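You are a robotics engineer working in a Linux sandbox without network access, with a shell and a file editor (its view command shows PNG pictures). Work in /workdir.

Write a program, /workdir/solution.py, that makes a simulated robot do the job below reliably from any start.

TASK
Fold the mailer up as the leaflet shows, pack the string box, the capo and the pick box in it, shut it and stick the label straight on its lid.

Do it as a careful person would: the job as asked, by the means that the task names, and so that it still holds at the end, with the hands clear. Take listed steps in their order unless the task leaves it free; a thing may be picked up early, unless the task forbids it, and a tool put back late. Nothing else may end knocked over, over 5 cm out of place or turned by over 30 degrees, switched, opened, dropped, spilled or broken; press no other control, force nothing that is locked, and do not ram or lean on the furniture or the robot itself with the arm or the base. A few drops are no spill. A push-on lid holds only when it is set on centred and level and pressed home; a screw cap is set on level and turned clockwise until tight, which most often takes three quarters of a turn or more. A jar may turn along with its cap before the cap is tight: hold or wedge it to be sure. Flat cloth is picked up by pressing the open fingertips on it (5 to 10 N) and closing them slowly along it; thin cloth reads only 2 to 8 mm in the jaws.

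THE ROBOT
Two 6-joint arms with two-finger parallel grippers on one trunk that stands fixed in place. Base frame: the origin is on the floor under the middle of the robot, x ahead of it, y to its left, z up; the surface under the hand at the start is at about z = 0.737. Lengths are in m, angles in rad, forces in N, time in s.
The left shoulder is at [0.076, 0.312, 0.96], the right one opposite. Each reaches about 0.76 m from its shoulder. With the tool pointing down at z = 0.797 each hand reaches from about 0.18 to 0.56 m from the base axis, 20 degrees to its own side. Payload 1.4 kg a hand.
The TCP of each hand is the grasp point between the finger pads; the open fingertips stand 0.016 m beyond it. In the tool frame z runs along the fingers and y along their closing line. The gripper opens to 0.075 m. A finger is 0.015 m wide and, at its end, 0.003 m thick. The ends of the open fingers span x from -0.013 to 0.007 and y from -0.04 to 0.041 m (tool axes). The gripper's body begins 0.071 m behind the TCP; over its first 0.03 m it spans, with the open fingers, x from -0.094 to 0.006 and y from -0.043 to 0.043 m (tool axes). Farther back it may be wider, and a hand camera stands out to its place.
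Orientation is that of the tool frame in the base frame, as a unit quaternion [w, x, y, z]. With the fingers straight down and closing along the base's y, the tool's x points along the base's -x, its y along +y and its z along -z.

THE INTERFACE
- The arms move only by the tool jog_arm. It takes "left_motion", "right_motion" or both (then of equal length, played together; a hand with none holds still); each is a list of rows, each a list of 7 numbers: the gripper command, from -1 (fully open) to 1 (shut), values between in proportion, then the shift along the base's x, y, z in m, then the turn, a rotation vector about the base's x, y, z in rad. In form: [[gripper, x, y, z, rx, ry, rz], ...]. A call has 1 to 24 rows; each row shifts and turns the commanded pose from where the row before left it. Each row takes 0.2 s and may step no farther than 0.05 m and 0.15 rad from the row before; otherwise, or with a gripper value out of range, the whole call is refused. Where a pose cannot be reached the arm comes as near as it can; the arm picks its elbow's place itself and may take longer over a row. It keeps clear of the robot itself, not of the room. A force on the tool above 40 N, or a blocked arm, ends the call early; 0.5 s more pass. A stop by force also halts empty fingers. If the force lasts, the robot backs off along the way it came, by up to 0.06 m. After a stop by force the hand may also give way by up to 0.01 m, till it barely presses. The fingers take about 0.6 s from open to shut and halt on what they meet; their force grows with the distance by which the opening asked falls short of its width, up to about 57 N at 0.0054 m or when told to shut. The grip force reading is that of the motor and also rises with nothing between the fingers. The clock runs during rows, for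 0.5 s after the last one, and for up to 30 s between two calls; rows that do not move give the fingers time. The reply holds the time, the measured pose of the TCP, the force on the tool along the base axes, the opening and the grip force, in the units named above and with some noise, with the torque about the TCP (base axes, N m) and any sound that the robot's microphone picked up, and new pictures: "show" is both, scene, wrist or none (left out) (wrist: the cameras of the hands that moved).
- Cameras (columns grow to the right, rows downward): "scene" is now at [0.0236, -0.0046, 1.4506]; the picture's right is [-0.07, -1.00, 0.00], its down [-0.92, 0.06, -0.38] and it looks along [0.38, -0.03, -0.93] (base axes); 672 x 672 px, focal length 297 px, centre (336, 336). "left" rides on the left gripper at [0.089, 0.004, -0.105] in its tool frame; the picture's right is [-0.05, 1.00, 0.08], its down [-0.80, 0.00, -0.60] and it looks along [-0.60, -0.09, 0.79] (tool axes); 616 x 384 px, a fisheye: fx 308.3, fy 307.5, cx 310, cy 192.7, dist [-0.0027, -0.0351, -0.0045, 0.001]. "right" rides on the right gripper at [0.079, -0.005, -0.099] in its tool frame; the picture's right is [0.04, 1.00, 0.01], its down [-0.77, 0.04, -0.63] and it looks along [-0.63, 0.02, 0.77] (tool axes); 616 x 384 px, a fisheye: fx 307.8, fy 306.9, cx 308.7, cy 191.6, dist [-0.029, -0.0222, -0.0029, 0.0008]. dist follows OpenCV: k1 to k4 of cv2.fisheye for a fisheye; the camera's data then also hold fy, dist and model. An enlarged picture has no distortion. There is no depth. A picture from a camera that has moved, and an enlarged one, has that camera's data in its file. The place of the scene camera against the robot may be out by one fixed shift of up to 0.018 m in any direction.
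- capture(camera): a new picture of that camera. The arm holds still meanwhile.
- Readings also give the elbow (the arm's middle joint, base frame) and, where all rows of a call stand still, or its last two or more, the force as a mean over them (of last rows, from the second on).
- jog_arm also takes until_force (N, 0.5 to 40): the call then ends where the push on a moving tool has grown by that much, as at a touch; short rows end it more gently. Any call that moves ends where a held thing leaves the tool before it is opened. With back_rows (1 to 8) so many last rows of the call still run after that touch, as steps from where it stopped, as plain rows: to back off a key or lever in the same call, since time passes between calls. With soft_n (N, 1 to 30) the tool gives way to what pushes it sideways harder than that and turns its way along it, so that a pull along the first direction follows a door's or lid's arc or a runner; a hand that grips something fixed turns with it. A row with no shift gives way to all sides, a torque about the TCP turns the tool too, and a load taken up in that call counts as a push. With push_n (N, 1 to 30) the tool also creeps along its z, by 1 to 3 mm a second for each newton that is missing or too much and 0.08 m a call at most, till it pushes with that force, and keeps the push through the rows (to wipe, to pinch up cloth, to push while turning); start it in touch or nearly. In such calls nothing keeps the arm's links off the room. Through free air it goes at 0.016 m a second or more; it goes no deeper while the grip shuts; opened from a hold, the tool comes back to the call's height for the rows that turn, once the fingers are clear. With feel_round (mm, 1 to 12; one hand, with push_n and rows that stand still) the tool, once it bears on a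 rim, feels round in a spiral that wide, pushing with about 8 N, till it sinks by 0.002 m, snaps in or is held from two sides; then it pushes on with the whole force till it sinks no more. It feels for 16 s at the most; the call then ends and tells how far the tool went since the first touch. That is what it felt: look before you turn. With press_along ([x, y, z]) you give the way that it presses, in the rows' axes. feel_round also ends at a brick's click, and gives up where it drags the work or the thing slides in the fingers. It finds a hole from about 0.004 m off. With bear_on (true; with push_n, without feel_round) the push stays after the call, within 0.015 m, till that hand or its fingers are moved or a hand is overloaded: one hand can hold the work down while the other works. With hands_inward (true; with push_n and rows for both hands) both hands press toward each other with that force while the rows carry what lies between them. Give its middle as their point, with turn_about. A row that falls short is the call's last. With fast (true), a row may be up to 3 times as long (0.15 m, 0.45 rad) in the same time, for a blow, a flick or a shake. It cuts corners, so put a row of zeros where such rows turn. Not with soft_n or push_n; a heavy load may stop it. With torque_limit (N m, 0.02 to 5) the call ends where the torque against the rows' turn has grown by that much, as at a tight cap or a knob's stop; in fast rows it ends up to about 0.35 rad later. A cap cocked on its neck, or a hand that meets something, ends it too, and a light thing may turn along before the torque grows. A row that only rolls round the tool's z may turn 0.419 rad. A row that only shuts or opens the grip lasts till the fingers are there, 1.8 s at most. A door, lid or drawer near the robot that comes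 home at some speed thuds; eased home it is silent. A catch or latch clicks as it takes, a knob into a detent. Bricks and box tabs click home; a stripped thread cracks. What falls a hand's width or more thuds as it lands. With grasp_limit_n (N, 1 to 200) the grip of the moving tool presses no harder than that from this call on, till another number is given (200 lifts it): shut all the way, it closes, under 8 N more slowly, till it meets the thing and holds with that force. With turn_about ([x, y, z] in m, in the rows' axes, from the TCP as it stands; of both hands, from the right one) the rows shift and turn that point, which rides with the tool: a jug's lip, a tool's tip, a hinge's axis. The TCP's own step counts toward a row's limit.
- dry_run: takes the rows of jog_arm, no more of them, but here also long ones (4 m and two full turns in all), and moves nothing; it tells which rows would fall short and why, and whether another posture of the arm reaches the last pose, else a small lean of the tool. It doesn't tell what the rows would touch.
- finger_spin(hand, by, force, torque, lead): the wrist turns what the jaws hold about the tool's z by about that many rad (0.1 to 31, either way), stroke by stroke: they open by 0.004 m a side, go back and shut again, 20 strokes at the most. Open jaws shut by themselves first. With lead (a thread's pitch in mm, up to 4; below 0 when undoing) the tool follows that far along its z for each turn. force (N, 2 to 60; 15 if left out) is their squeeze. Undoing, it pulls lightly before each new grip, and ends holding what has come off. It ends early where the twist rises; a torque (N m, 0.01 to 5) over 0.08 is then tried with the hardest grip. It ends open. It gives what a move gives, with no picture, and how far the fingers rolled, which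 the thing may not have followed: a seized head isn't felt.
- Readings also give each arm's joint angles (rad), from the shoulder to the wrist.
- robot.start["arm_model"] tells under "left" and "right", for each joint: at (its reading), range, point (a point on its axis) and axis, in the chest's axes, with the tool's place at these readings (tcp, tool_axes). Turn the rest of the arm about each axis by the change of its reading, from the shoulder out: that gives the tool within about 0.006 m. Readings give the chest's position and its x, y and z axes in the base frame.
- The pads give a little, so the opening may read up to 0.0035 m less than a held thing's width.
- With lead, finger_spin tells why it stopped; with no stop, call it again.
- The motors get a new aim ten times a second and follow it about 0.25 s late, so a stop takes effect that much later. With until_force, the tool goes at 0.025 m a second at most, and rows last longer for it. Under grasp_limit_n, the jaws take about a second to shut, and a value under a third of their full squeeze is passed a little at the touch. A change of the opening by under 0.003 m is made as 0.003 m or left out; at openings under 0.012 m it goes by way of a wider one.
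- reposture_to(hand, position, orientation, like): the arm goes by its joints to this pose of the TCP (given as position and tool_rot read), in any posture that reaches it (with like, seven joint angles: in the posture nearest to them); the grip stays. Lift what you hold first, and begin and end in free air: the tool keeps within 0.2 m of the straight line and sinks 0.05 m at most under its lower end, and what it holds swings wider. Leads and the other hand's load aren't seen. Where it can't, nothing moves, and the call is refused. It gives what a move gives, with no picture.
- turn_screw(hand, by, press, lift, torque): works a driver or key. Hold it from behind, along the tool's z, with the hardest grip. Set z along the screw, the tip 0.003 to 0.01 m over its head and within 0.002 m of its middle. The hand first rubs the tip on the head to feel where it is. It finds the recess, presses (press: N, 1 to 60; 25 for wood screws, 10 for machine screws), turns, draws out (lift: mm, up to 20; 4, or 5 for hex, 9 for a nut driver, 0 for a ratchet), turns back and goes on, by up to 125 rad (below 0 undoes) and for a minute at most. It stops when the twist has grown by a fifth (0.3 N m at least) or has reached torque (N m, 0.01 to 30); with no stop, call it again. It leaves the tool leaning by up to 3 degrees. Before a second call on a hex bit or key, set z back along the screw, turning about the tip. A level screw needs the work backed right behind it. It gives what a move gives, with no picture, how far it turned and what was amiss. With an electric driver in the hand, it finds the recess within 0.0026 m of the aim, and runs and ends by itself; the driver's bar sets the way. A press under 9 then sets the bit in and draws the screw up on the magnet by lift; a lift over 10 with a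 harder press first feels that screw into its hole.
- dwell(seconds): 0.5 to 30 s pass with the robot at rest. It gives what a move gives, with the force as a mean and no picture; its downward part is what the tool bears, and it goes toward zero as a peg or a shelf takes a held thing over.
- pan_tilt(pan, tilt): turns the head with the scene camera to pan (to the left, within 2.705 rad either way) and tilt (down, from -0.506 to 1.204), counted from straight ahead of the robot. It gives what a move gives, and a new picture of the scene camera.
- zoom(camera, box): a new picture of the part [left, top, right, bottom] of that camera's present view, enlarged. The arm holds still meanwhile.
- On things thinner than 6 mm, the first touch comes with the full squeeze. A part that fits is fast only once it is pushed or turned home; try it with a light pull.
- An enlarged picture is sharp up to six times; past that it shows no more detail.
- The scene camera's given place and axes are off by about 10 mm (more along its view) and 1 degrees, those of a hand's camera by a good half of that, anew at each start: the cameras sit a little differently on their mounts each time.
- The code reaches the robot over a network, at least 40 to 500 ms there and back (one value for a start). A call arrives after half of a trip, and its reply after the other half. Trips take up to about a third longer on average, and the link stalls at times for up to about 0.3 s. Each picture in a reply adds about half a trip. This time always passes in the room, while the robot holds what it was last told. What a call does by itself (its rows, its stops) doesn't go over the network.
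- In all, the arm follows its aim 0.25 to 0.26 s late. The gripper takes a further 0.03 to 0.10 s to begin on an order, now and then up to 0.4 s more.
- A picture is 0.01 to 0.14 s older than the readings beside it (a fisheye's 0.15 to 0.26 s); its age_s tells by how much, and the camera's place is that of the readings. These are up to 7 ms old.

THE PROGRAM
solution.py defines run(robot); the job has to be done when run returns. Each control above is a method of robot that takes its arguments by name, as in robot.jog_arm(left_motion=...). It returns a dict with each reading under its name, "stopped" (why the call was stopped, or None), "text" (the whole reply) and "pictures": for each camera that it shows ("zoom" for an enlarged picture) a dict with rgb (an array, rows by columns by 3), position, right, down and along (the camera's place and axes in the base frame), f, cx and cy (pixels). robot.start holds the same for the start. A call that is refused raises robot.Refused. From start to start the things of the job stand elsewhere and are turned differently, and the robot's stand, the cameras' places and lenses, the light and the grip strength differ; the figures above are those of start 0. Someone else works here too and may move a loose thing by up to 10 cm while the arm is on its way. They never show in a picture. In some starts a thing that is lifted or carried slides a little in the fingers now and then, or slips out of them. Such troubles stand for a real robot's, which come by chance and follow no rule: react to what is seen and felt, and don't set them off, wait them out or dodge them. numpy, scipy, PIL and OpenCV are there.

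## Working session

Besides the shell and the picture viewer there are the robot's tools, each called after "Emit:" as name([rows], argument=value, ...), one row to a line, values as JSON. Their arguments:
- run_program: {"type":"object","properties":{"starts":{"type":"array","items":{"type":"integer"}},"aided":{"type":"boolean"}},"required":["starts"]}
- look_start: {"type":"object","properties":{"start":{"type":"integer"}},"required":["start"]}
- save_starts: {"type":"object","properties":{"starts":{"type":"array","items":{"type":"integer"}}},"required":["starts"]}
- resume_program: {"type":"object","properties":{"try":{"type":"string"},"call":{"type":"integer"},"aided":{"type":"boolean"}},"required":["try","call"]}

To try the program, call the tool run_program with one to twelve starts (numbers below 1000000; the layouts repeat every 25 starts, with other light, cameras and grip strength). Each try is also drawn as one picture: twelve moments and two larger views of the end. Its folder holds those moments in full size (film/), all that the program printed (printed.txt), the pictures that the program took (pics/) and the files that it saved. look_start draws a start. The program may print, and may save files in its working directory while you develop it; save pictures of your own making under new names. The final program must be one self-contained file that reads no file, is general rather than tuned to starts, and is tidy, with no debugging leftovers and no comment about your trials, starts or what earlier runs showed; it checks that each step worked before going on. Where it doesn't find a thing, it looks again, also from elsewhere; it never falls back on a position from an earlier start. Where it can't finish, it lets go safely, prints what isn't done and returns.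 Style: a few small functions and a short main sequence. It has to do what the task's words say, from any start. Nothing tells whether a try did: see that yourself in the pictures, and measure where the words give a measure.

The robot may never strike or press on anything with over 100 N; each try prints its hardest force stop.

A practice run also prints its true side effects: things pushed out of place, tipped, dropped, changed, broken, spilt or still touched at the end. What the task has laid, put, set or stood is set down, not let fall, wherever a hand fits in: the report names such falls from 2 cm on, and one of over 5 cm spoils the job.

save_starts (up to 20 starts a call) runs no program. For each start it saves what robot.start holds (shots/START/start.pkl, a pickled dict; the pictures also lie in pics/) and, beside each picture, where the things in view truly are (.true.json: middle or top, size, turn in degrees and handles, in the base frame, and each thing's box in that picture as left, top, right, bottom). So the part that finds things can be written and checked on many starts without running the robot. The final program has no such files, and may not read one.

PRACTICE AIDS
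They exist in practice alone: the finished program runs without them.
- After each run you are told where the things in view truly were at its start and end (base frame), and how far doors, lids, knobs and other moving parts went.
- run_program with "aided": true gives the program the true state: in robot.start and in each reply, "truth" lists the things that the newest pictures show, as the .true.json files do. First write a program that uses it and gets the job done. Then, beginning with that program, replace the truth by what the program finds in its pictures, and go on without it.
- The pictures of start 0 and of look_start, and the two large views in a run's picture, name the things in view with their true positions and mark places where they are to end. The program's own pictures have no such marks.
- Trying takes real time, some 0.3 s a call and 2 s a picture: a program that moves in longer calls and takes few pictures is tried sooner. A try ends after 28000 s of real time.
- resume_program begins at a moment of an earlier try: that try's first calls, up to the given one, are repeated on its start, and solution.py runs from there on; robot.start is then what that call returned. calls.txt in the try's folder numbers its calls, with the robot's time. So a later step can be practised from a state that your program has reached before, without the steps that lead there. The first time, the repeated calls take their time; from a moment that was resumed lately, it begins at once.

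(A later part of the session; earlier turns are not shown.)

```bash
cd /workdir && cat src/f_fold.py src/g_walls.py src/h_sides.py src/i_pack.py src/j_lid.py
```

```text
# ---------------------------------------------------------------- handling card

SIDE = {"left": -1, "right": 1}
OTHER = {"left": "right", "right": "left"}
LEANS = [(tilt, leaning([np.cos(toward), np.sin(toward), 0], tilt, roll)) for tilt in (0, 15, 30, 43, 55)
         for toward in rad(np.arange(0, 360 if tilt else 1, 30)) for roll in range(-120, 121, 30)]


class Hinge:
    """Places and tool axes about a point of a crease as it lies now (mm, degrees; 0 is unfolded)."""

    def __init__(self, rig, name, place, side=1):
        parent, (u, v), (a, b), _ = PANELS[name]
        R, t = rig.world.panels()[parent]
        self.point = t + R @ A([place if a else u, v if a else place, CARD / 2]) / 1000
        self.axis, self.flat = R @ [a, b, 0] * side, R @ [-b, a, 0] * side

    def along(self, angle):
        return rot(self.axis * rad(angle)) @ self.flat

    def at(self, radius, angle, ahead=0.0):
        return self.point + (self.along(angle) * radius + self.along(angle + 90) * ahead) / 1000

    def tool(self, angle, lean, camera):
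        """The hand stands out at this angle, closes across the crease, leans along it and has its camera that way."""
        return frame(-self.along(angle) - self.axis * np.tan(rad(lean)), x=self.axis * camera)

    def pushing(self, length, angle, R, gap, overlap=14):
        """The pose in which one open finger's pad, reaching that far over the panel's far edge, holds it at this angle."""
        z, y = R[:, 2], R[:, 1] * np.sign(np.cross(R[:, 1], R[:, 2]) @ self.axis)
        inward = z / np.linalg.norm(np.cross(z, self.axis)) if z @ self.along(angle + 90) < 0 else -self.along(angle)
        return Pose(self.at(length, angle, -CARD / 2) + inward * overlap / 1000 + y * gap / 2, R, gap)

    def turned(self, pose, angle, force=0.0):
        R = rot(self.axis * rad(angle))
        arm = R @ (pose.p - self.point)
        return Pose(self.point + arm, R @ pose.R, pose.gap, force * unit(np.cross(self.axis, arm)))


def pin_options(rig, spots, force):
    """Ways for a hand to hold the card down at one of these spots (dislike, u, v)."""
    return [(dislike + (tilt / 35) ** 2, [Pose(p + 0.02 * UP, R), Pose(p, R, 0.0, -force * UP)])
            for dislike, u, v in spots for p in [rig.at(u, v, CARD)] for tilt, R in LEANS]


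def above(pose, height=0.015):
    return pose.moved(UP * height, force=np.zeros(3))


def press_down(rig, poses):
    """Touch the card first and only then bear on it, so that it does not slide."""
    rig.move({h: [above(p, 0.004), above(p, -0.003), p] for h, p in poses.items()}, step=0.008)


def let_up(rig, *hands):
    rig.move({h: [above(rig.goal[h], 0), above(rig.goal[h], 0.02)] for h in hands}, step=0.015)


def set_to(rig, hand, options, spots, force, handled, **degrees):
    """Choose a hand's way, bring it to the beginning, and let the other hand hold the card down clear of the fold."""
    other, world = OTHER[hand], rig.world
    ways = rig.best({hand: options, other: pin_options(rig, spots, force)}, {hand: world.card(handled), other: world.card(**degrees)})
    rig.travel({hand: ways[hand][0], other: ways[other][0]})
    press_down(rig, {other: ways[other][1]})
    return ways[hand]


def slide(rig, shift, turn):
    """Carry the flat blank over the table under both hands."""
    R0, t0 = rig.world.box()
    motion = [(rot(UP * turn * s), t0 + shift * s) for s in np.linspace(0, 1, 5)]
    options = {h: [] for h in HANDS}
    for hand, (u, v) in product(HANDS, [(-125, 0), (125, 0), (-70, -88), (70, -88), (-70, 88), (70, 88), (0, -88), (0, 140)]):
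        track = [t + R @ R0 @ A([u, v, CARD]) / 1000 for R, t in motion]
        dislike = 3 + SIDE[hand] * (track[2] - motion[2][1])[1] / 0.04
        options[hand] += [(dislike + (tilt / 25) ** 2, [Pose(p, R, 0.0, -5 * UP) for p in track]) for tilt, R in LEANS[::2] if dislike < 3]
    ways = rig.best(options)
    rig.travel({h: above(way[0]) for h, way in ways.items()})
    press_down(rig, {h: way[0] for h, way in ways.items()})
    rig.move({h: [b.moved(force=2.5 * unit(b.p - a.p + 1e-9) - 5 * UP) for a, b in zip(way, way[1:])] + way[-1:]
              for h, way in ways.items()}, step=0.012)
    let_up(rig, *HANDS)
    rig.world.x[rig.world.BOX] += [*shift, 0, 0, turn]
    rig.world.loosen(0.01, 4)


def prise_way(hinge, radius, angle, lean, camera, grip=4.5):
    """One finger's pad presses on a flat panel's cut edge and takes it up by friction."""
    R = hinge.tool(84, lean, camera)
    finger = R[:, 1] * np.sign(R[:, 1] @ hinge.flat) * 0.025 - UP * 0.006 * abs(np.sin(rad(lean)))

    def pose(r, a, height, inward=0.0, lift=0.0):
        return Pose(hinge.at(radius + r, a) + UP * (height - CARD / 2) / 1000 - finger, R, 0.05,
                    lift * hinge.along(a + 90) - inward * hinge.along(a))
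    return [pose(7, 0, 22), pose(4, 0, 4), pose(4, 0, -4), pose(4, 0, -2, 0, -3.5), pose(-1, 0, -2, grip, -3.5), pose(-1, 0, 7, grip, 1)] + [
        pose(-1, angle * s, 0, grip, 1) for s in (0.3, 0.5, 0.75, 1)]


def prise(rig, hand, way):
    """Take a flat panel up by its edge; a finger that slips over the edge shoots inward and tries again."""
    inward = unit(way[4].force * LEVEL)
    for attempt in range(5):
        rig.move({hand: way[:2]}, step=0.012)
        rig.settle(hand, within=0.0012)
        rig.push(hand, way[2:4], step=0.004)
        rig.push(hand, way[4:5], step=0.004, wait=2)
        before = (rig.pose(hand)[0] - way[5].p) @ inward
        rig.push(hand, way[5:6], step=0.004)
        print("prise %.4f %.4f" % (before, (rig.pose(hand)[0] - way[5].p) @ inward))
        if (rig.pose(hand)[0] - way[5].p) @ inward < min(0.009, before + 0.004):
            return rig.push(hand, way[6:], step=0.01)
        rig.push(hand, [way[0].moved(inward * 0.02)], step=0.012)
    raise Trouble("a flap does not come up from the table")


FINGER_EDGES = np.concatenate([np.linspace(b[k], b[k + 4], 12) for b in hand_blocks(0)[:2] for k in range(12)])


def sweep_way(hinge, radius, angles, R, depth, out=None):
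    """Shut fingers push a panel round its crease. They reach behind it by depth, past its far edge or the one facing out."""
    hull = FINGER_EDGES @ R.T * 1000

    def pose(angle):
        behind = hull[hull @ (hinge.along(angle) if out is None else out) < depth]
        return Pose(hinge.at(radius, angle, -(behind @ hinge.along(angle + 90)).max()), R)
    return [pose(a) for a in angles]
# ---------------------------------------------------------------- front and back walls

END = {"left": "L", "right": "R"}
FORE = {"front": -1, "back": 1}


def tilted(rig, toward, tilt, camera):
    """Tool axes for a hand that leans by tilt toward a way (u, v), with its camera toward a way (u, v, w)."""
    return frame(-rig.way(*toward) * np.sin(rad(tilt)) - UP * np.cos(rad(tilt)), x=rig.way(*camera))


def ear_handle_options(rig, hand, wall):
    """Ways to prise an ear up, take it by its faces, tip its wall up with it and press it flat again."""
    name, crease, f = wall[0] + "ear" + END[hand], Hinge(rig, wall, 0), FORE[wall]
    edge, ear = Hinge(rig, name, 82 * f), Hinge(rig, name, 87 * f)
    for slant, lean, camera, lift in product((-8, 0, 8), (-24, -12, 0, 12, 24), (1, -1), (44, 54)):
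        R, way = ear.tool(56, lean, camera), prise_way(edge, 57.2, 56, slant, camera, 3.5)
        way += [ear.pushing(r, 0, R, 0.07, 0).moved(UP * h) for r, h in ((70, 0.03), (63, 0.004), (45, 0.004))] + [Pose(ear.at(25, 56), R)]
        way += [crease.turned(way[-1], a) for a in (lift / 2, lift)]
        way += [way[-1].moved(-0.045 * way[-1].R[:, 2], gap=0.04)]
        way += [Pose(rig.at(SIDE[hand] * u, f * v, w), way[0].R) for u, v, w in ((128, 58, 70), (132, 64, 30), (138, 69, 4))]
        yield (slant / 5) ** 2 + abs(lean) / 20 + (54 - lift) / 5, way


def front_sweep_options(rig, hand, peak):
    """Ways to push the front wall up and over with one open finger."""
    start = rig.world.angle("front")
    for u, lean, camera, first in product((26, 45), (-30, -15, 0, 15, 30), (1, -1), (62, 72)):
        wall = Hinge(rig, "front", SIDE[hand] * u)
        way = [wall.pushing(55, a, wall.tool(np.interp(a, (20, 110), (first, 90)), lean, camera), 0.035, 12)
               .moved(force=f * wall.along(a + 90)) for a, f in zip(np.linspace(start, peak, 11), [0] + [4.5] * 10)]
        yield (lean / 25) ** 2 + first / 10 + u / 10 - 8.8, [way[0].moved(rig.way(0, -1) * 0.012 + UP * h) for h in (0.045, 0)] + way


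def lid_raise_options(rig, hand, peak):
    """Ways to take the lid, and the back wall with it, up by a finger behind its wing."""
    s, start = SIDE[hand], rig.world.angle("back")
    for near, far, tilt, first in product((-0.6, -0.35, -0.1), (-0.1, 0.1), (60, 70), (54, 64)):
        way = []
        for angle in (start - 3, *np.linspace(start + 10, peak, 6)):
            def varied(*values):
                return np.interp(angle, (start, 40, 70, 100), values)
            R = tilted(rig, (s, varied(near, near / 2, far, far)), varied(first, 80, 75, tilt), (0, -1, 0))
            u = varied(113, 110, 103, 96)
            hinge = Hinge(rig, "back", s * u)
            pose = sweep_way(hinge, varied(130, 130, 125, 120), [angle], R, 133 - u, rig.way(s, 0))[0]
            way.append(pose.moved(UP * max(0, rig.at(0, 0, 3)[2] - pose.p[2]), force=varied(0, 2, 2, 2) * hinge.along(angle + 90)))
        yield (64 - first) / 5 - 2 * near - 4 * far, [way[0].moved(rig.way(s, 0, 0.8) * 0.06), way[0].moved(rig.way(s, 0, 0.2) * 0.03)] + way + [
            above(way[-2], 0), above(way[-4], 0), above(way[-4], 0).moved(rig.way(s, 0) * 0.055)]


def lid_over_options(rig, hand, peak):
    """Ways to lay the standing lid over the floor, by a finger that slides from behind its tuck flap toward the wall."""
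    s, start = SIDE[hand], rig.world.angle("back")
    for toward, first, camera in product((-0.25, -0.05, 0.15), (55, 68, 80), (0, 1, 3)):
        way = []
        for angle, r, u, tilt, roll, force in (
                (start - 5, 190, 56, first, 0, 0), (start + 12, 190, 56, first, 0, 1), (88, 190, 56, first, 0, 1),
                (100, 190, 56, first, 0, 1), (113, 188, 56, first, 0, 1.2), (128, 175, 55, 50, 0.1, 1.3),
                (139, 135, 45, 35, 0.3, 1.7), (149, 95, 35, 25, 0.7, 2.4), (peak, 68, 30, 20, 1, 3.5)):
            hinge, R = Hinge(rig, "back", s * u), tilted(rig, (s, toward), tilt, (s * roll * camera, -1, 0))
            way.append(sweep_way(hinge, r, [angle], R, 27, rig.way(s, 0))[0].moved(force=force * hinge.along(angle + 90)))
        yield 1 - camera / 3 - 4 * toward, [way[0].moved(rig.way(s, 0) * 0.05)] + way + [above(pose, 0) for pose in way[-2:0:-1]] + [
            above(way[1], 0).moved(rig.way(s, 0) * 0.05)]
# ---------------------------------------------------------------- ears and side walls

def ear_fold_options(rig, hand, wall, peak):
    """Ways to push an ear of a standing wall round with the shut fingers."""
    s, f = SIDE[hand], FORE[wall]
    name = wall[0] + "ear" + END[hand]
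    ear, upward = Hinge(rig, name, 86 * f), Hinge(rig, wall, 0).along(rig.world.angle(wall))
    for first, last, roll in product(((25, 0), (45, 0), (45, 0.4)), ((20, 0), (30, -1), (30, -4), (42, -1.5)), range(-120, 121, 30)):
        way = []
        for angle in np.linspace(rig.world.angle(name) - 16, peak, 10):
            a, b = (Pose(UP, leaning(rig.way(s, toward * (f > 0)), tilt, roll)) for tilt, toward in (first, last))
            way += sweep_way(ear, 43, [angle], a.toward(b, np.interp(angle, (30, 130), (0, 1))).R, 21, upward)
        yield (first[0] / 40) ** 2 + (last[0] / 40) ** 2, [way[0].moved(-0.04 * way[0].R[:, 2])] + way + [way[-3].moved(-0.045 * way[-3].R[:, 2])]


def side_lift_options(rig, hand):
    """Ways to prise a side flap up, take its inner wall by the faces and bend both of its main creases."""
    s, outer = SIDE[hand], Hinge(rig, "outer" + END[hand], -8)

    def top(angle):
        hinge = Hinge(rig, "outer" + END[hand], -8)
        hinge.point = outer.at(55, angle)
        return hinge
    for slant, lean, camera in product((-8, 0, 8), (0, 12, 24, 32), (s, -s)):
        def held(angle, direction, radius=25, gap=0.0, force=0.0):
            return Pose(top(angle).at(radius, direction), outer.tool(direction, s * lean, camera), gap, force * outer.along(angle + 90))
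        way = prise_way(outer, 114.6, 20, slant, camera, 8)[:6] + [
            prise_way(top(7), 59.6, a, np.interp(a, (20, 80), (slant, s * lean)), camera, grip)[-1]
            for a, grip in ((10, 7), (30, 5.5), (48, 4.5), (65, 4), (80, 3.5), (93, 2.5))]
        R = outer.tool(72, s * lean, camera)
        way += [top(0).pushing(r, a, R, gap, 0) for r, a, gap in ((82, 75, 0.05), (82, 55, 0), (82, 30, 0), (69, 8, 0))]
        way += [top(lift).pushing(59.6, a, R, 0, 16).moved(force=1.8 * outer.along(a + 90))
                for a, lift in ((45, 7), (75, 7), (100, 6), (120, 4), (140, 1), (155, 0), (168, 0))]
        way += [top(0).pushing(59.6, a, R, 0, 16) for a in (150, 120, 90, 60)]
        way += [held(0, 80, 80), held(0, 88, 75, 0.06), held(0, 88, gap=0.06), held(0, 88)]
        way += [held(20, 94, force=4.5), held(42, 98, force=4.5), held(62, 102, force=4)]
        way += [held(34, 100), held(30, 100, gap=0.04), held(30, 92, 75, OPEN)]
        yield (slant / 5) ** 2 + lean / 20, way


def side_roll_options(rig, hand):
    """Ways to stand a side wall up with one finger, tip its inner wall over with the other and squeeze it home."""
    s, start = SIDE[hand], rig.world.angle("outer" + END[hand])
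    for place, lean, camera in product((-6, -16), (12, 20, 28), (s, -s)):
        outer = Hinge(rig, "outer" + END[hand], place)

        def fork(angle, tool, gap=OPEN, overlap=12, force=3.5, length=56):
            pose = outer.pushing(length, angle, outer.tool(tool, s * lean, camera), max(gap, 0.0094), overlap)
            return pose.moved(gap=gap, force=force * outer.along(angle + 90))
        way = [fork(start, 85, overlap=-30, force=0, length=75), fork(start - 6, 65, overlap=-15, force=0, length=66), fork(start - 10, 55, overlap=8, force=0)]
        way += [fork(35, 52), fork(55, 46), fork(72, 40), fork(85, 36)]
        way += [fork(angle, tool, gap, overlap, 2.5) for angle, tool, gap, overlap in (
            (84, 36, 0.04, 12), (84, 55, 0.04, 13), (84, 72, 0.04, 16), (85, 84, 0.044, 22), (86, 90, 0.044, 32), (87, 90, 0.04, 42))]
        way += [fork(88, 90, 0, 42, 1), fork(90, 93, 0, 50, 0)]
        yield (lean / 25) ** 2 - place / 20, way + [fork(90, 90, 0.03, overlap, 0).moved(outer.flat * 0.008) for overlap in (48, -25)]


def press_home(rig, hand, squeeze, deep):
    """Work the inner wall in over the ears, then stroke it down till its tabs click into the floor."""
    for attempt in range(8):
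        rig.move({hand: [squeeze]}, step=0.008, wait=4, grasp_limit_n=200)
        gap = rig.gap(hand)
        if gap < 0.012:
            rig.move({hand: [squeeze, deep.moved(force=-18 * UP)]}, step=0.012, wait=4, grasp_limit_n=22)
            rig.move({hand: [deep]}, step=0.015)
            if rig.heard("click"):
                return
        rig.move({hand: [squeeze.moved(gap=gap + 0.016)]}, step=0.008, wait=1, grasp_limit_n=200)
    raise Trouble("a side wall does not click in")


def take_wall(rig, hand):
    """Grip a finished side wall."""
    s, options = SIDE[hand], []
    for place, lean in product((-24,), (20, 26)):
        outer = Hinge(rig, "outer" + END[hand], place)
        grip = Pose(outer.at(18, 90, 3.3), outer.tool(90, s * lean, s))
        options.append(((lean / 25) ** 2 - place / 20, [grip.moved(-0.06 * grip.R[:, 2], gap=0.04), grip.moved(gap=0.04), grip]))
    way = rig.best({hand: options}, {hand: rig.world.card([name for name in PANELS if name[-1] == END[hand] and "wing" not in name])})[hand]
    rig.travel({hand: way[0]})
    rig.move({hand: way[1:]}, step=0.02, wait=3)


def carry(rig, hand, shift, turn):
    """Draw the mailer over the table by the wall that the hand holds."""
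    middle, grip = rig.at(0, 0), rig.goal[hand]
    way = [Pose(middle + shift * k + rot(UP * turn * k) @ (grip.p - middle), rot(UP * turn * k) @ grip.R) for k in np.linspace(0, 1, 5)]
    rig.move(rig.best({hand: [(0, way)]}), step=0.015, turn=0.08)
    rig.world.x[rig.world.BOX] += [*shift, 0, 0, turn]
    rig.world.loosen(0.01, 4)


def bear_on(rig, hand, force):
    """Press the held wall down, with a twist that keeps the mailer's far end on the table too."""
    p, R = rig.pose(hand)
    rig.move({hand: [Pose(p, rot(rig.way(0, -SIDE[hand]) * force * 0.005) @ R, 0.0, -force * UP)]}, step=0.012)
# ---------------------------------------------------------------- packing

SLOT = {"string box": 52, "pick box": -54, "capo": -2}      # where each thing goes, along u (mm)


def pack_options(rig, thing, u):
    """Ways to take a thing by its sides and set it down in the mailer, its length from front to back."""
    middle, axes, half = thing
    across = np.arctan2(*(rig.way(0, 1) @ axes)[1::-1]) % np.pi
    for quarter, lean, side, v, turn in product(range(4), (-30, -15, 0, 15, 25, 35), (0, -7, 7, -14, 14), (4, -10), (across, across - np.pi)):
        width, base = 2 * half[1 - quarter % 2], axes @ rot(UP * quarter * np.pi / 2)
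        if width > 0.063 or v - half[0] * 1000 < -45:
            continue
        level = base @ rot([0, -rad(lean), 0]) @ DOWN
        pick = Pose(middle + UP * (0.007 - half[2]), rot(base[:, 0] * rad(side)) @ level, min(width + 0.026, OPEN))
        place = Pose(rig.at(u, v, CARD + 7 + abs(u) / 25), rot(rig.way(0, -1) * u / 440) @ rot(UP * turn) @ level)
        way = [pick.moved(-0.06 * pick.R[:, 2]), pick, pick.moved(gap=0.0), pick.moved(UP * 0.025, gap=0.0)]
        way += [Pose(pick.p + (place.p - pick.p) * k + UP * 0.072, rot(UP * turn * k) @ level) for k in (0.1, 0.4, 0.7, 1)]
        way += [place.moved(UP * 0.026), place] + [place.moved(UP * h, gap=width + 0.007) for h in (0, 0.07)]
        yield (lean / 25) ** 2 + (side / 5) ** 2 + (4 - v) / 10 + 3 * (quarter % 2), way


def pack(rig, name):
    hand = "left"
    way = rig.best({hand: list(pack_options(rig, rig.obstacles.pop(name), SLOT[name]))})[hand]
    rig.travel({hand: way[0]})
    rig.view(hand)
    rig.move({hand: [way[1].toward(way[0], 0.3)]})
    rig.settle(hand, within=0.0015)
    rig.move({hand: way[1:2]}, step=0.012)
    rig.move({hand: way[2:3]}, wait=5, grasp_limit_n=10)
    rig.move({hand: way[3:9]}, step=0.025, turn=0.12)
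    rig.settle(hand, within=0.0015)
    rig.view(hand)
    rig.move({hand: way[9:10]}, step=0.01)
    rig.move({hand: way[10:]}, step=0.015)
    rig.trim[hand] *= 0
# ---------------------------------------------------------------- the lid

def backstop_options(rig, hand):
    """Ways to stand the shut fingers on the table right behind the back wall."""
    s = SIDE[hand]
    for u, tilt, away in product((38, 48), (44, 52), (0.02, 0.15)):
        stop = Pose(rig.at(s * u, 74, 1), tilted(rig, (s, away), tilt, (0, -1, 0)), 0.0, -10 * UP)
        yield u / 10 - 3.8 + 5 * away, [above(stop, 0.02).moved(rig.way(s, 0.4) * far) for far in (0.09, 0.01)] + [stop]


def twist_options(rig, hand, name, peak):
    """Ways to take a flap of the standing lid by its faces and bend it. The upper finger takes the tuck flap farther."""
    s, start = SIDE[hand], rig.world.angle(name)
    places, leans, most = ((0, -s * 25), (0, s * 15, s * 30), (68, 80)) if name == "tuck" else ((192,), (-s * 25, -s * 36), (peak,))
    for place, lean, camera, far in product(places, leans, (1, -1), most):
        hinge = Hinge(rig, name, place)

        def held(angle, radius=28, gap=0.0):
            return Pose(hinge.at(radius, angle), hinge.tool(angle, lean, camera), gap)
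        way = [held(start, 75, 0.05), held(start, gap=0.05)] + [held(angle) for angle in np.linspace(start, far, 6)]
        if far < peak:
            way += [hinge.pushing(48, angle, way[-1].R, gap, 20).moved(force=4.5 * hinge.along(angle + 90)) for angle, gap in ((far, 0.014), (peak, 0.03))]
        yield (lean / 25) ** 2 + (most[-1] - far) / 6, way + [held(0.6 * peak, gap=way[-1].gap), held(0.6 * peak, gap=0.04), held(0.6 * peak, 75, 0.04)]


def shut_options(rig, hand):
    """Ways to lead the lid down with one finger on it and the other on the tuck flap, steering that in behind the front wall."""
    s = SIDE[hand]
    for u, lean, camera, first in product((45,), (0, 12, 24, 34), (1, -1), (5, 20)):
        lid, tuck, way = Hinge(rig, "lid", -s * u), Hinge(rig, "lid", -s * u), []
        a, b = rig.world.angle("lid"), rig.world.angle("tuck")
        for angle, bend, tool, force in ((a, b, first, 0), (a + 6, 82, first, 2), (26, 92, first, 3), (45, 98, 6, 3.5),
                                         (58, 108, 16, 4), (66, 110, 23, 4), (74, 106, 28, 4)):
            tuck.point, R = lid.at(119.5, angle), lid.tool(tool, s * lean, camera)
            way.append(Pose(tuck.at(32, angle + bend, -CARD / 2) - 0.021 * lid.along(tool + 90), R, 0.042, -force * lid.along(angle)))
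        way += [lid.pushing(119.5, angle, lid.tool(8, s * lean, camera), 0.062, 32).moved(force=-3 * UP) for angle in (78, 91)]
        yield (lean / 20) ** 2 + first / 10, [above(way[0], 0.035)] + way + [above(way[-1], 0.07)]
```

```bash
cd /workdir && cat dev/dbg.py dev/x26.py dev/mock.py
```

```text
# ---- development helpers
import pickle,base64,zlib,time
np.set_printoptions(suppress=True,precision=1,linewidth=170)
_call=Rig.call
def _c(self,control,**k):
    r=_call(self,control,**k); self.n=getattr(self,'n',0)+1
    if control=='jog_arm':
        extra=[l for l in r['text'].split('\n') if l and not l.startswith(('t:','left_','right_','chest','head','truth','left joints','right joints','pictures','stops so far'))]
        if r['stopped'] or extra:
            print('  !',self.n,r['stopped'],[e[:12]+'..'+e[-100:] for e in extra]); self.bad=getattr(self,'bad',0)+('reach' in r['text'])
            if self.bad>3: raise SystemExit
    return r
Rig.call=_c
def mark(rig,name):
    d={k:v for k,v in rig.__dict__.items() if k not in('robot','now','arms','world','head')}
    d['goal']={h:tuple(g) for h,g in rig.goal.items()}
    d['W']={k:v for k,v in rig.world.__dict__.items() if k not in('arms','prior')}
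    d['arms']={h:a.__dict__ for h,a in rig.arms.items()}; d['now']={k:v for k,v in rig.now.items() if k not in('pictures','truth')}
    if hasattr(rig,'head'): d['head']={k:(v if k!='rgb' else v.shape) for k,v in rig.head.__dict__.items() if k!='marks'}
    pickle.dump(d,open(f'mark_{name}.pkl','wb')); print('mark',name,rig.n,'t',rig.now['t'])
def restore(robot):
    if type(robot).__name__=="Mock": robot.resume(pickle.loads(zlib.decompress(base64.b64decode(STATE))))
    d=pickle.loads(zlib.decompress(base64.b64decode(STATE))); rig=Rig.__new__(Rig); rig.robot=robot; rig.arms={}
    for h,a in d.pop('arms').items(): rig.arms[h]=Arm.__new__(Arm); rig.arms[h].__dict__=a
    for a in rig.arms.values(): a.p,a.R,a.points,a.axes=a.forward(a.UPRIGHT); a.at=a.UPRIGHT
    rig.world=World(rig.arms); rig.world.__dict__.update(d.pop('W'))
    if 'head' in d: rig.head=View.__new__(View); rig.head.__dict__=d.pop('head'); rig.head.rgb=np.zeros(rig.head.rgb,np.uint8)
    rig.__dict__.update(d); rig.now.update(robot.start)
    rig.goal={h:Pose(*g) if len(g)>2 else Pose(*g,OPEN) for h,g in rig.goal.items()}; return rig
def things(rig):
    t=rig.now.get('truth',[]); t=t['things'] if isinstance(t,dict) else t
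    return {x['name']:x for x in t}
SHORT={'front wall':'front','back wall':'back','lid':'lid','tuck flap':'tuck'}
for s_,k_ in(('right','R'),('left','L')):
    for a_,b_ in(('front ear','fear'),('back ear','bear'),('outer wall','outer'),('wall top','top'),('inner wall','inner'),('lid wing','wing')): SHORT[s_+' '+a_]=b_+k_
def angles(rig):
    if type(rig.robot).__name__=='Mock': return {}
    return {SHORT[n[7:]]:t['now'] for n,t in things(rig).items() if n.startswith('mailer') and 'now' in t}
LAST={}
def tell(rig,tag=''):
    T=things(rig); m=T.get('mailer'); s=''
    if m: 
        b=np.r_[A(m['centre'])*1000,m['yaw'],m['tilt']]
        if np.abs(b-LAST.get('box',0)).max()>1.5: LAST['box']=b; s='box '+str(b.round().astype(int))
    a={k:v for k,v in sorted(angles(rig).items()) if abs(v-LAST.get(k,0))>1.5}; LAST.update(a)
    print(' ',rig.n,tag,s,' '.join(f'{k}={v:.0f}' for k,v in a.items()))
def show(rig,h,tag=''):
    R=rig.world.box()[0]
    print(rig.n,tag,h[0],'at',rig.local(rig.pose(h)[0]),'lag',rig.lag(h)@R*1000,'F',A(rig.now[h+'_wrist_force'])@R,'gap %.1f'%(rig.now[h+'_finger_gap']*1000))
def peek(rig,u,v,w=20,half=.13,tag=''):
    V=rig.close_view(rig.at(u,v,w),half); tell(rig,tag); return V
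def overlay(rig,view,name):
    im=view.rgb.copy(); uv,vis,good=view.marks
    for q,g in zip(uv[vis],good[vis]): cv2.circle(im,(int(round(q[0])),int(round(q[1]))),1,(0,255,0) if g else (255,0,0),-1)
    cv2.imwrite(f'ov_{rig.n:03d}_{name}.png',im[...,::-1])
def T(rig,du,dv,tilt,x=None,y=None):
    """tool leaning toward (du,dv) by tilt"""
    d=rig.way(du,dv); z=-d*np.sin(rad(tilt))-UP*np.cos(rad(tilt))
    return frame(z,x=None if x is None else rig.way(*x),y=None if y is None else rig.way(*y))
LOG=[]
def logq(rig,h):
    q=rig.joints(h); arm=rig.arms[h]; p,R,pts,ax=arm.forward(q); pr,Rr=read_pose(rig.now,h); ps,Rs=rig.sent[h]
    qc,_=arm.inverse(p+ps-pr,Rs@Rr.T@R,q,0); F=A(rig.now[h+'_wrist_force']); Tq=A(rig.now[h+'_wrist_torque']); tcp=A(rig.now[h+'_position'])
    tau=np.cross(ax,tcp-pts)@F+ax@Tq; LOG.append(np.r_[qc-q,tau]); pickle.dump(LOG,open('logq.pkl','wb'))
def true_obstacles(rig):
    T=things(rig)
    for n in('string box','capo','pick box'):
        if n in T: t=T[n]; rig.obstacles[n]=(A(t['centre']),rot(UP*rad(t['yaw'])),A(t['size'])/2)
    if 'label' in T:
        t=T['label']; R=rot(UP*rad(t['yaw'])); rig.obstacles['feeder']=(A(t['centre'])+R@[0,.026,-.036],R,A([.06,.071,.04]))
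_best=Rig.best
def describe(rig,P):
    R=rig.world.box()[0].T@P.R; b=-R[:,2]
    return f"{rig.local(P.p).round().astype(int)} tilt {np.degrees(np.arccos(b[2])):.0f}@{np.degrees(np.arctan2(b[1],b[0])):.0f} cam@{np.degrees(np.arctan2(R[1,0],R[0,0])):.0f}"
def _b(self,options,*a,**k):
    t=time.process_time(); w=_best(self,options,*a,**k); c,room,ch=self.verdict
    if not k.get('tips') or c>8: print('  plan cost %.1f room %.0f'%(c,room*1000),'%.1fs'%(time.process_time()-t),'travel' if k.get('tips') else ' | '.join(f'{h[0]} d{options[h][ch[h]][0]:.1f} '+describe(self,w[h][0]) for h in w))
    return w
Rig.best=_b
def relook(rig,h,way):
    w=rig.world; box=w.box(); v=rig.view(h); w.expect(2,**{k:a for k,a in angles(rig).items() if abs(a-w.angle(k))>.7}); w.loosen(); s=w.see(v); overlay(rig,v,h[0]); print('  relook %.2f'%s,(w.box()[1]-box[1])*1000); return rig.follow(way,box)
def st(rig,h,ps,step=.008,tag='',**k):
    rig.move({h:ps},step=step,**k); rig.view(h); R=rig.world.box()[0]
    print(tag,rig.local(rig.pose(h)[0]).round().astype(int),'F',(A(rig.now[h+'_wrist_force'])@R).round().astype(int),'lag',(rig.lag(h)@R*1000).round().astype(int),'g%.1f'%(rig.now[h+'_finger_gap']*1000),end=''); tell(rig)
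def look(rig,tag='',half=.27,**deg):
    w=rig.world; w.expect(2,**deg)
    if type(rig.robot).__name__=='Mock': return
    v=rig.close_view(rig.at(0,40,30),half); w.expect(2,**{k:a for k,a in angles(rig).items() if abs(a-w.angle(k))>.7}); w.search_box(v,.024,8); s=w.see(v); overlay(rig,v,'s'); tell(rig,tag); print('      seen %.2f'%s,w.x[w.BOX][:3]*1000,np.degrees(w.x[w.BOX][5]).round(1))
def tr(rig,h,ps,step=.012,tag='',pic=True,**k):
    for p in ps:
        rig.track(h,[p],step=step,**k); R=rig.world.box()[0]
        if pic: rig.view(h)
        else: rig.close_view(rig.at(0,20,30),.2)
        print(tag,rig.local(rig.pose(h)[0]).round().astype(int),'e',((p.p-rig.pose(h)[0])@R*1000).round().astype(int),'F',A(rig.now[h+'_wrist_force'])@R,'lag',(rig.lag(h)@R*1000).round().astype(int),'g%.1f'%(rig.now[h+'_finger_gap']*1000),end=''); tell(rig)
def moment(rig,h,hinge):
    F=A(rig.now[h+'_wrist_force']); Tq=A(rig.now[h+'_wrist_torque']); tcp=A(rig.now[h+'_position'])
    return -(Tq+np.cross(tcp-hinge.point,F))@hinge.axis
def why(rig,h,options,card=None,n=4):
    card=rig.world.card() if card is None else card
    cost,room,balls=rig.rate(h,options,card,False); arm=rig.arms[h]
    sl=[arm.slack(arm.inverse(A([p.p for p in o[1]]),A([p.R for p in o[1]]))).min() for o in options]
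    for i in np.lexsort((-A(sl),cost))[:n]:
        way=options[i][1]; q=arm.inverse(A([p.p for p in way]),A([p.R for p in way])); S=np.minimum(q-arm.range[:,0],arm.range[:,1]-q); c=balls[i,:,0]
        def at(M): k=np.unravel_index(M.argmin(),M.shape); return '%.0f@%d/%d'%(M.min()*1000,*k)
        s='table '+at((c[...,2]-RADII-rig.at(0,0)[2])+(np.arange(len(RADII))<2))
        for name,(middle,axes,half) in rig.obstacles.items():
            b=np.abs((c-middle)@axes)-half; D=np.linalg.norm(np.maximum(b,0),axis=2)+np.minimum(b.max(2),0)-RADII
            if D.min()<.02: s+=f' {name} '+at(D)
        print('  why',h[0],i,'cost %.1f d%.1f'%(cost[i],options[i][0]),'slack',at(S),s,'card',at(cKDTree(card).query(c)[0]-RADII+(np.arange(len(RADII))<2)),'|',describe(rig,way[len(way)//2]),'>',describe(rig,way[-1]))
_b1=Rig.best
def _b2(self,options,cards=None,**k):
    try: w=_b1(self,options,cards,**k)
    except Trouble:
        for h in options: why(self,h,options[h],(cards or {}).get(h))
        raise
    if self.verdict[0]>10:
        for h in options: why(self,h,[options[h][self.verdict[2][h]]],(cards or {}).get(h))
    return w
Rig.best=_b2

WATCH=[None]
def _watch(rig,h,drift):
    if not WATCH[0]: return
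    R=rig.world.box()[0]
    if WATCH[0]=='hand': rig.view(h)
    else: rig.close_view(rig.at(0,20,30),.2)
    print(rig.local(rig.pose(h)[0]).round().astype(int),'e',((rig.goal[h].p-rig.pose(h)[0])@R*1000).round().astype(int),'F',(A(rig.now[h+'_wrist_force'])@R).round().astype(int),'trim',(rig.trim[h]@R*1000).round().astype(int),'d',(drift@R*1000).round().astype(int)[:2],end=''); tell(rig)
Rig.watch=_watch
def handle(rig,wall):
    L,R=HANDS; f=FORE[wall]; ear=wall[0]+'earL'
    way=set_to(rig,L,list(ear_handle_options(rig,L,wall)),[(abs(u-10)/30+(50-v)/20,u,f*v) for u in(-10,20,50,80) for v in(30,48)],12,[ear,wall,'outerL'],**{wall:54})
    way=relook(rig,L,way); prise(rig,L,way[:10]); rig.trim[L]*=0
    rig.move({L:[way[9].moved(rig.way(-1,0,1)*.015,force=np.zeros(3)),way[10]]},step=.015)
    st(rig,L,way[11:14],.01,'pinch',wait=3); st(rig,L,way[14:16],.008,'lift',turn=.08,wait=8)
    rig.move({L:[way[15].moved(gap=.04)]},wait=1); rig.move({L:way[16:18]},step=.025); rig.move({L:way[18:]+[way[-1].moved(force=-2*UP)]},step=.012,wait=5); let_up(rig,L,R)
    look(rig,**{wall:18,ear:9}); mark(rig,wall)
def ears(rig,h):
    w=rig.world; s=SIDE[h]
    for wall in('front','back'):
        ear=wall[0]+'ear'+END[h]; opts=list(ear_fold_options(rig,h,wall,170))
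        if wall=='front' and not rig.goal[OTHER[h]].force.any(): way=set_to(rig,h,opts,[(abs(u-40)/30,-s*u,0) for u in(40,60,80)],16,[ear])
        else: way=rig.best({h:opts},{h:w.card([ear])})[h]; rig.travel({h:way[0]})
        rig.move({h:way[1:-1]},step=.015,wait=10); st(rig,h,way[-1:],.02); look(rig,**{ear:90})
def MOCK(rig): return type(rig.robot).__name__=='Mock'
def side(rig,h):
    w=rig.world; flap=[n+END[h] for n in('outer','top','inner')]
    way=rig.best({h:list(side_lift_options(rig,h))},{h:w.card(flap)})[h]
    rig.travel({h:way[0]}); way=relook(rig,h,way)
    prise(rig,h,way[:12])
    rig.call('dwell',seconds=1.5); rig.trim[h]*=0
    st(rig,h,way[12:16],.02,'off'); st(rig,h,way[16:23],.012,'top',wait=15); st(rig,h,way[23:30],.02,'over'); st(rig,h,way[30:31],.012,'pinch',wait=3); assert MOCK(rig) or rig.gap(h)>.001; mark(rig,'pinched'); sp(rig,h,way[31:34],.01,'lift',wait=12)
    sp(rig,h,way[34:],.012,'open'); assert MOCK(rig) or angles(rig).get(flap[0],20)>15; look(rig,**{flap[0]:28,flap[1]:66}); mark(rig,'lifted')
    way=rig.best({h:list(side_roll_options(rig,h))},{h:w.card(flap+[e+END[h] for e in('fear','bear')])})[h]
    st(rig,h,way[:3],.02,'under'); rig.track(h,way[3:7]); rig.trim[h]*=0
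    st(rig,h,way[7:-4],.008,'roll',wait=2); mark(rig,'roll')
    try: press_home(rig,h,*way[-4:-2])
    except Trouble as e: print(e)
    st(rig,h,way[-2:-1],wait=3,grasp_limit_n=200); st(rig,h,way[-1:],.02); look(rig,**{flap[0]:90,flap[1]:84,flap[2]:96}); mark(rig,'rolled')
PARK={'left':Pose(A([.26,.36,.93]),DOWN,OPEN),'right':Pose(A([.26,-.36,.93]),DOWN,OPEN)}
def sp(rig,h,ps,step=.008,tag='',**k):
    rig.push(h,ps,step=step,**k); rig.view(h); R=rig.world.box()[0]
    print(tag,rig.local(rig.pose(h)[0]),'F',(A(rig.now[h+'_wrist_force'])@R).round().astype(int),'lag',(rig.lag(h)@R*1000).round().astype(int),'g%.1f'%(rig.now[h+'_finger_gap']*1000),end=''); tell(rig)

_pose,_gap,_heard=Rig.pose,Rig.gap,Rig.heard
Rig.pose=lambda s,h: (s.goal[h].p.copy(),s.goal[h].R) if MOCK(s) else _pose(s,h)
Rig.gap=lambda s,h: max(s.goal[h].gap,.0022) if MOCK(s) else _gap(s,h)
Rig.heard=lambda s,n: 1 if MOCK(s) else _heard(s,n)

def twist(rig,b,name,peak,stop=False):
    w=rig.world; a=OTHER[b]
    ways=rig.best({b:list(twist_options(rig,b,name,peak)),**({a:list(backstop_options(rig,a))} if stop else {})},{b:w.card([name]),a:w.card(['back'])})
    rig.travel({h:ways[h][0] for h in ways}); way=ways[b]
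    if stop: rig.move({a:ways[a][1:2]}); rig.settle(a,within=.0015); press_down(rig,{a:ways[a][2]})
    st(rig,b,way[1:3],.015,'pinch',wait=3,grasp_limit_n=200); st(rig,b,way[3:-3],.012,'twist',wait=15); peek(rig,0,30,80,.22); rig.move({b:way[-3:]},step=.015)
    look(rig,**{name:.58*peak}); mark(rig,name); return ways.get(a)
def shut(rig,b):
    w=rig.world; way=rig.best({b:list(shut_options(rig,b))},{b:w.card(['lid','tuck'])})[b]
    rig.travel({b:way[0]}); rig.move({b:way[1:2]}); WATCH[0]='hand'; print(rig.track(b,way[2:-3],.016)); WATCH[0]=None
    for k in(-3,-2): st(rig,b,[way[k]],.01,str(k),wait=10*(k==-2))
    rig.settle(b); st(rig,b,[way[-2]],.01,wait=10)
    rig.trim[b]*=0; st(rig,b,way[-1:],.02); look(rig,lid=90,tuck=90); mark(rig,'shut')
def run(robot):
    rig=restore(robot); w=rig.world; L,R=HANDS; w.expect(4,lid=5,tuck=0); look(rig)
    back=twist(rig,R,'wingR',122,True); let_up(rig,L); rig.trim[L]*=0; rig.move({L:back[:1]})
    back=twist(rig,L,'wingL',122,True); twist(rig,L,'tuck',105); shut(rig,L)
"""kinematic stand-in for the robot: catches crashes and out-of-reach rows"""
import sys,pickle,json,runpy,os,numpy as np
sys.path.insert(0,'/workdir/dev')
from base import *
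class Refused(Exception): pass
class Mock:
    Refused=Refused
    def __init__(s,n):
        s.start=pickle.load(open(f'/workdir/shots/{n}/start.pkl','rb'))
        T={}
        for c in['scene','left','right']:
            for t in json.load(open(f'/workdir/shots/{n}/pics/000_{c}.true.json'))['things']: T[t['name']]=t
        s.start['truth']=list(T.values()); s.r=dict(s.start); s.k={h:Kin(s.start,h) for h in('left','right')}; s.n=0; s.t=0
        s.c={h:(A(s.r[h+'_position']),quat(s.r[h+'_tool_rot'])) for h in s.k}
    def resume(s,d):
        s.r.update(d['now']); s.start=dict(s.r); s.c={h:(p-R@A([-.002,0,.016]),R) for h,(p,R) in d['sent'].items()}
    def reply(s,text=''):
        s.n+=1; r=dict(s.r); r['text']=text; r['stopped']=None; r['t']=s.t; r['pictures']=dict(s.start['pictures'],zoom=s.start['pictures']['scene']); return r
    def jog_arm(s,left_motion=None,right_motion=None,**k):
        text=[]
        for h,rows in(('left',left_motion),('right',right_motion)):
            if rows is None: continue
            assert 1<=len(rows)<=24
            p,R=s.c[h]; q=A(s.r[h+'_joint angles'])[J]; bad=None
            for i,row in enumerate(rows):
                row=A(row); assert abs(row[0])<=1 and np.linalg.norm(row[1:4])<=.05 and np.linalg.norm(row[4:])<=.15,row
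                p=p+row[1:4]; R=rotv(row[4:])@R; q,e=s.k[h].ik(p,R,q,.02)
                if e>1e-3:
                    bad=bad or f'{h} hand out of reach row {i} q {np.round(q,2)} e {e:.3f}'; p,R=s.k[h].fk(q)[:2]
            if bad: text.append(bad)
            s.c[h]=(p,R); qq=np.zeros(7); qq[J]=q; s.r[h+'_joint angles']=list(qq); s.r[h+'_position']=list(p); x=Rot.from_matrix(R).as_quat(); s.r[h+'_tool_rot']=[x[3],*x[:3]]
            s.r[h+'_finger_gap']=.075*(1-rows[-1][0])/2
        s.t+=.2*len(left_motion or right_motion)+.5
        return s.reply('\n'.join(text))
    def __getattr__(s,n): return lambda **k:s.reply()
if __name__=='__main__':
    os.makedirs('/tmp/mock',exist_ok=True); os.chdir('/tmp/mock')
    sys.tracebacklimit=3; import traceback; sys.excepthook=lambda t,v,b:print("ERROR",repr(v),[(f.name,f.lineno) for f in traceback.extract_tb(b)][1:])
    m=Mock(int(sys.argv[1])); runpy.run_path('/workdir/solution.py')['run'](m); print('mock calls',m.n,'t',m.t)
```

```bash
cd /workdir && for f in x1 x15 x20 x23 x24; do echo "#### $f"; cat dev/$f.py; done; cat dev/off.py; cat m.py; ls runs | tail -20
```

```text
#### x1
def run(robot):
    rig=Rig(robot); w=rig.world; m=things(rig)['mailer']; true_obstacles(rig)
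    w.reset(w.BOX,[*m['centre'][:2],m['centre'][2]-.0014,0,0,rad(m['yaw'])],[.003,.003,.003,0,0,.02])
    park={'left':Pose(A([.26,.36,.93]),DOWN,OPEN),'right':Pose(A([.26,-.36,.93]),DOWN,OPEN)}
    rig.move({h:[park[h]] for h in HANDS}); rig.turn_head(0,1.15); true_obstacles(rig)
    v=rig.close_view(rig.at(0,80),.28); v.shift=w.search_turn(v); print('scene',w.see(v))
    for h,s in(('left',1),('right',-1)):
        views=[]; good=0
        for dx,dy,dz,az,tilt,roll in((.0,.03,.13,0,0,0),(.04,.1,.08,60,25,45),(.06,.0,.08,180,25,55),(.0,.08,.09,90,40,0),(-.04,.02,.08,0,10,-30),(.03,-.04,.08,120,40,-60),(-.02,.06,.08,90,10,-90),(.07,.05,.07,160,35,-100)):
            p=Pose(rig.at(0,0)+[dx,s*dy,dz],leaning([np.cos(rad(az)),s*np.sin(rad(az)),0],tilt,s*roll),OPEN)
            if rig.arms[h].slack(rig.arms[h].inverse(p.p,p.R))<.1: print('skip',h,az,tilt,roll); continue
            rig.travel({h:p,**({'left':park['left']} if h=='right' and not views else {})}); v=rig.view(h)
            if not good: v.shift=w.search_turn(v)
            p0=rig.local(rig.pose(h)[0]); sh=w.see(v,(16,10,6,4,2.5,2) if good<4 else (8,5,3,2)); good+=sh>.55; views.append(v)
            print(h,round(sh,2),rig.local(rig.pose(h)[0])-p0)
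        print(w.see_fingertips(views),np.degrees(w.x[w.OFFSET[h]]),w.x[w.MOUNT[h]]*1000)
    mark(rig,'cal')
#### x15
def run(robot):
    rig=restore(robot); w=rig.world; L,R=HANDS
    way=set_to(rig,L,list(front_sweep_options(rig,L,158)),[(abs(u+10)/15+abs(v-10)/15,u,v) for u in(-10,5,20,40) for v in(10,25)],22,['front'],front=158)
    rig.move({L:way[1:2]}); WATCH[0]='hand'
    print(rig.track(L,way[2:])); rig.call('dwell',seconds=3)
    rig.trim[L]*=0; rig.move({L:[above(p,0) for p in way[-1:-8:-1]],R:[rig.goal[R].moved(force=-22*UP)]},step=.015); rig.shift(L,UP*.04); let_up(rig,R); look(rig,front=92); mark(rig,'fup')
    handle(rig,'back')
    way=set_to(rig,L,list(lid_raise_options(rig,L,106)),[(abs(u)/30+abs(v-10)/15,u,v) for u in(0,20,40) for v in(10,0,-15)],13,['lid','wingL'],back=101,lid=10)
    rig.move({L:way[1:3]},step=.015); rig.move({L:way[3:-3]},step=.015,wait=15); peek(rig,0,0,half=.2); rig.move({L:way[-3:]},step=.025); let_up(rig,R); look(rig,back=57); mark(rig,'half')
    way=set_to(rig,L,list(lid_over_options(rig,L,158)),[(0,186,0)],24,['tuck','lid','back'],back=160)
    rig.move({L:way[1:2]},step=.015)
    for a,b in((2,6),(6,7),(7,8),(8,9),(9,10)): rig.move({L:way[a:b]},step=.02); peek(rig,0,0,half=.2)
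    rig.call('dwell',seconds=3); peek(rig,0,0,half=.2)
    rig.move({L:way[10:]},step=.025); let_up(rig,R); look(rig,back=92); mark(rig,'walls')
#### x20
def run(robot):
    rig=restore(robot); w=rig.world; L,R=HANDS
    take_wall(rig,L); bear_on(rig,L,22); look(rig); mark(rig,'held'); ears(rig,R); mark(rig,'ears')
    side(rig,R); bear_on(rig,L,0); rig.move({L:[rig.goal[L].moved(gap=.04),rig.goal[L].moved(-.06*rig.goal[L].R[:,2],gap=.04)]},step=.015)
    rig.travel(PARK); look(rig); mark(rig,'tray')
#### x23
def run(robot):
    rig=restore(robot); w=rig.world; L,R=HANDS
    look(rig); true_obstacles(rig)
    for n in SLOT: pack(rig,n); print(n,rig.now['t'])
    rig.travel(PARK); look(rig); mark(rig,'packed')
    for n in SLOT:
        t=things(rig).get(n); print(n,t and (rig.local(A(t['centre'])),t['yaw']))
    lidprep(rig,R,L)
def lidprep(rig,a,b):
    w=rig.world
    ways=rig.best({a:list(lid_hold_options(rig,a)),b:list(tuck_fold_options(rig,b,165))},{a:w.card(['lid','wing'+END[a]]),b:w.card(['tuck','lid'])})
    rig.travel({h:ways[h][0] for h in ways}); st(rig,a,ways[a][1:],.02,'hold',wait=3,grasp_limit_n=200); mark(rig,'lidheld')
    way=ways[b]; rig.move({b:way[1:2]})
    for k in(2,5,8): rig.push(b,way[k:k+3],step=.012); peek(rig,0,30,100,.2)
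    rig.call('dwell',seconds=3); rig.push(b,way[-3:],step=.015); look(rig,tuck=92); mark(rig,'tuck')
    way=rig.best({b:list(wing_fold_options(rig,b,155))},{b:w.card(['wing'+END[b],'lid'])})[b]
    rig.travel({b:way[0]}); sp(rig,b,way[1:-3],.012,'wing',wait=15); rig.push(b,way[-3:],step=.015); look(rig,**{'wing'+END[b]:88}); mark(rig,'wing1')
#### x24
def run(robot):
    rig=restore(robot); w=rig.world; b,a=HANDS
    WATCH[0]='scene'; flap(rig,b,'wing'+END[b]); WATCH[0]=None; flap(rig,b,'tuck')
    g=rig.goal[a].moved(force=np.zeros(3)); rig.move({a:[g.moved(gap=.05),g.moved(-.09*g.R[:,2],gap=.05)]},step=.02); look(rig)
    flap(rig,a,'wing'+END[a]); rig.travel({a:PARK[a]}); look(rig); mark(rig,'ready')
    way=rig.best({b:[(0,shut_way(rig,b))]},{b:w.card(['lid','tuck'])})[b]
    for k in range(len(way)): st(rig,b,way[k:k+1],.012,str(k))
    rig.travel(PARK); look(rig,lid=90); mark(rig,'shut')
"""offline: load src + dbg, restore a mark, load a picture as a View"""
import sys,glob,json,pickle,zlib,base64,os
sys.path.insert(0,'/workdir'); sys.path.insert(0,'/workdir/dev')
from PIL import Image
from m import rundir
exec(compile(''.join(open(f).read()+'\n' for f in sorted(glob.glob('/workdir/src/*.py')))+open('/workdir/dev/dbg.py').read(),'all','exec'))
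def load(run,name,start=13):
    global STATE
    from mock import Mock
    STATE=base64.b64encode(zlib.compress(open(f'{rundir(run)}/mark_{name}.pkl','rb').read())); return restore(Mock(start))
def picture(rig,run,pic):
    f=glob.glob(f'{rundir(run)}/pics/{pic}*.png')[0]; d=json.load(open(f[:-3]+'json')); d['rgb']=A(Image.open(f).convert('RGB'))
    n=f[:-4].split('_')[-1]; return View(d,'scene' if n=='zoom' else n,rig.now,rig.arms)
import sys,glob,os,re
from PIL import Image,ImageDraw
# usage: m.py RUN(or 'last') width cols pattern...   (pattern: glob on pic names, or index range a-b)
def rundir(x):
    if x=='last': return sorted(glob.glob('runs/*'),key=os.path.getmtime)[-1]
    return sorted(glob.glob('runs/'+x+'*'))[-1] if not os.path.isdir('runs/'+x) else 'runs/'+x
if __name__=='__main__':
    d=rundir(sys.argv[1]); w=int(sys.argv[2]); cols=int(sys.argv[3]); fs=[]
    for p in sys.argv[4:]:
        if '/' in p: fs+=sorted(glob.glob(d+'/'+p))
        elif re.match(r'^\d+-\d+(:\w+)?$',p):
            r,*k=p.split(':'); a,b=map(int,r.split('-')); fs+=[f for f in sorted(glob.glob(d+'/pics/*'+(k[0] if k else '')+'.png')) if a<=int(os.path.basename(f).split('_')[0])<=b]
        else: fs+=sorted(glob.glob(d+'/pics/'+p+'*.png'))
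    ims=[Image.open(f).convert('RGB') for f in fs]
    ims=[i.resize((w,int(i.height*w/i.width)),Image.LANCZOS) for i in ims]
    rows=[ims[i:i+cols] for i in range(0,len(ims),cols)]
    H=sum(max(i.height for i in r) for r in rows); M=Image.new('RGB',(w*min(cols,len(ims)),H)); y=0;k=0
    for r in rows:
        for j,i in enumerate(r):
            ImageDraw.Draw(i).text((3,3),os.path.basename(fs[k])[:-4],fill=(255,255,0)); M.paste(i,(j*w,y));k+=1
        y+=max(i.height for i in r)
    M.save('/tmp/a.png'); print(d,len(fs),M.size)
058_start13
059_start13
060_start13
061_start13
062_start13
063_start13
064_start13
065_start13
066_start13
067_start13
068_start13
069_start13
070_start13
071_start13
072_start13
073_start13
074_start13
075_start13
076_start13
077_start13
```

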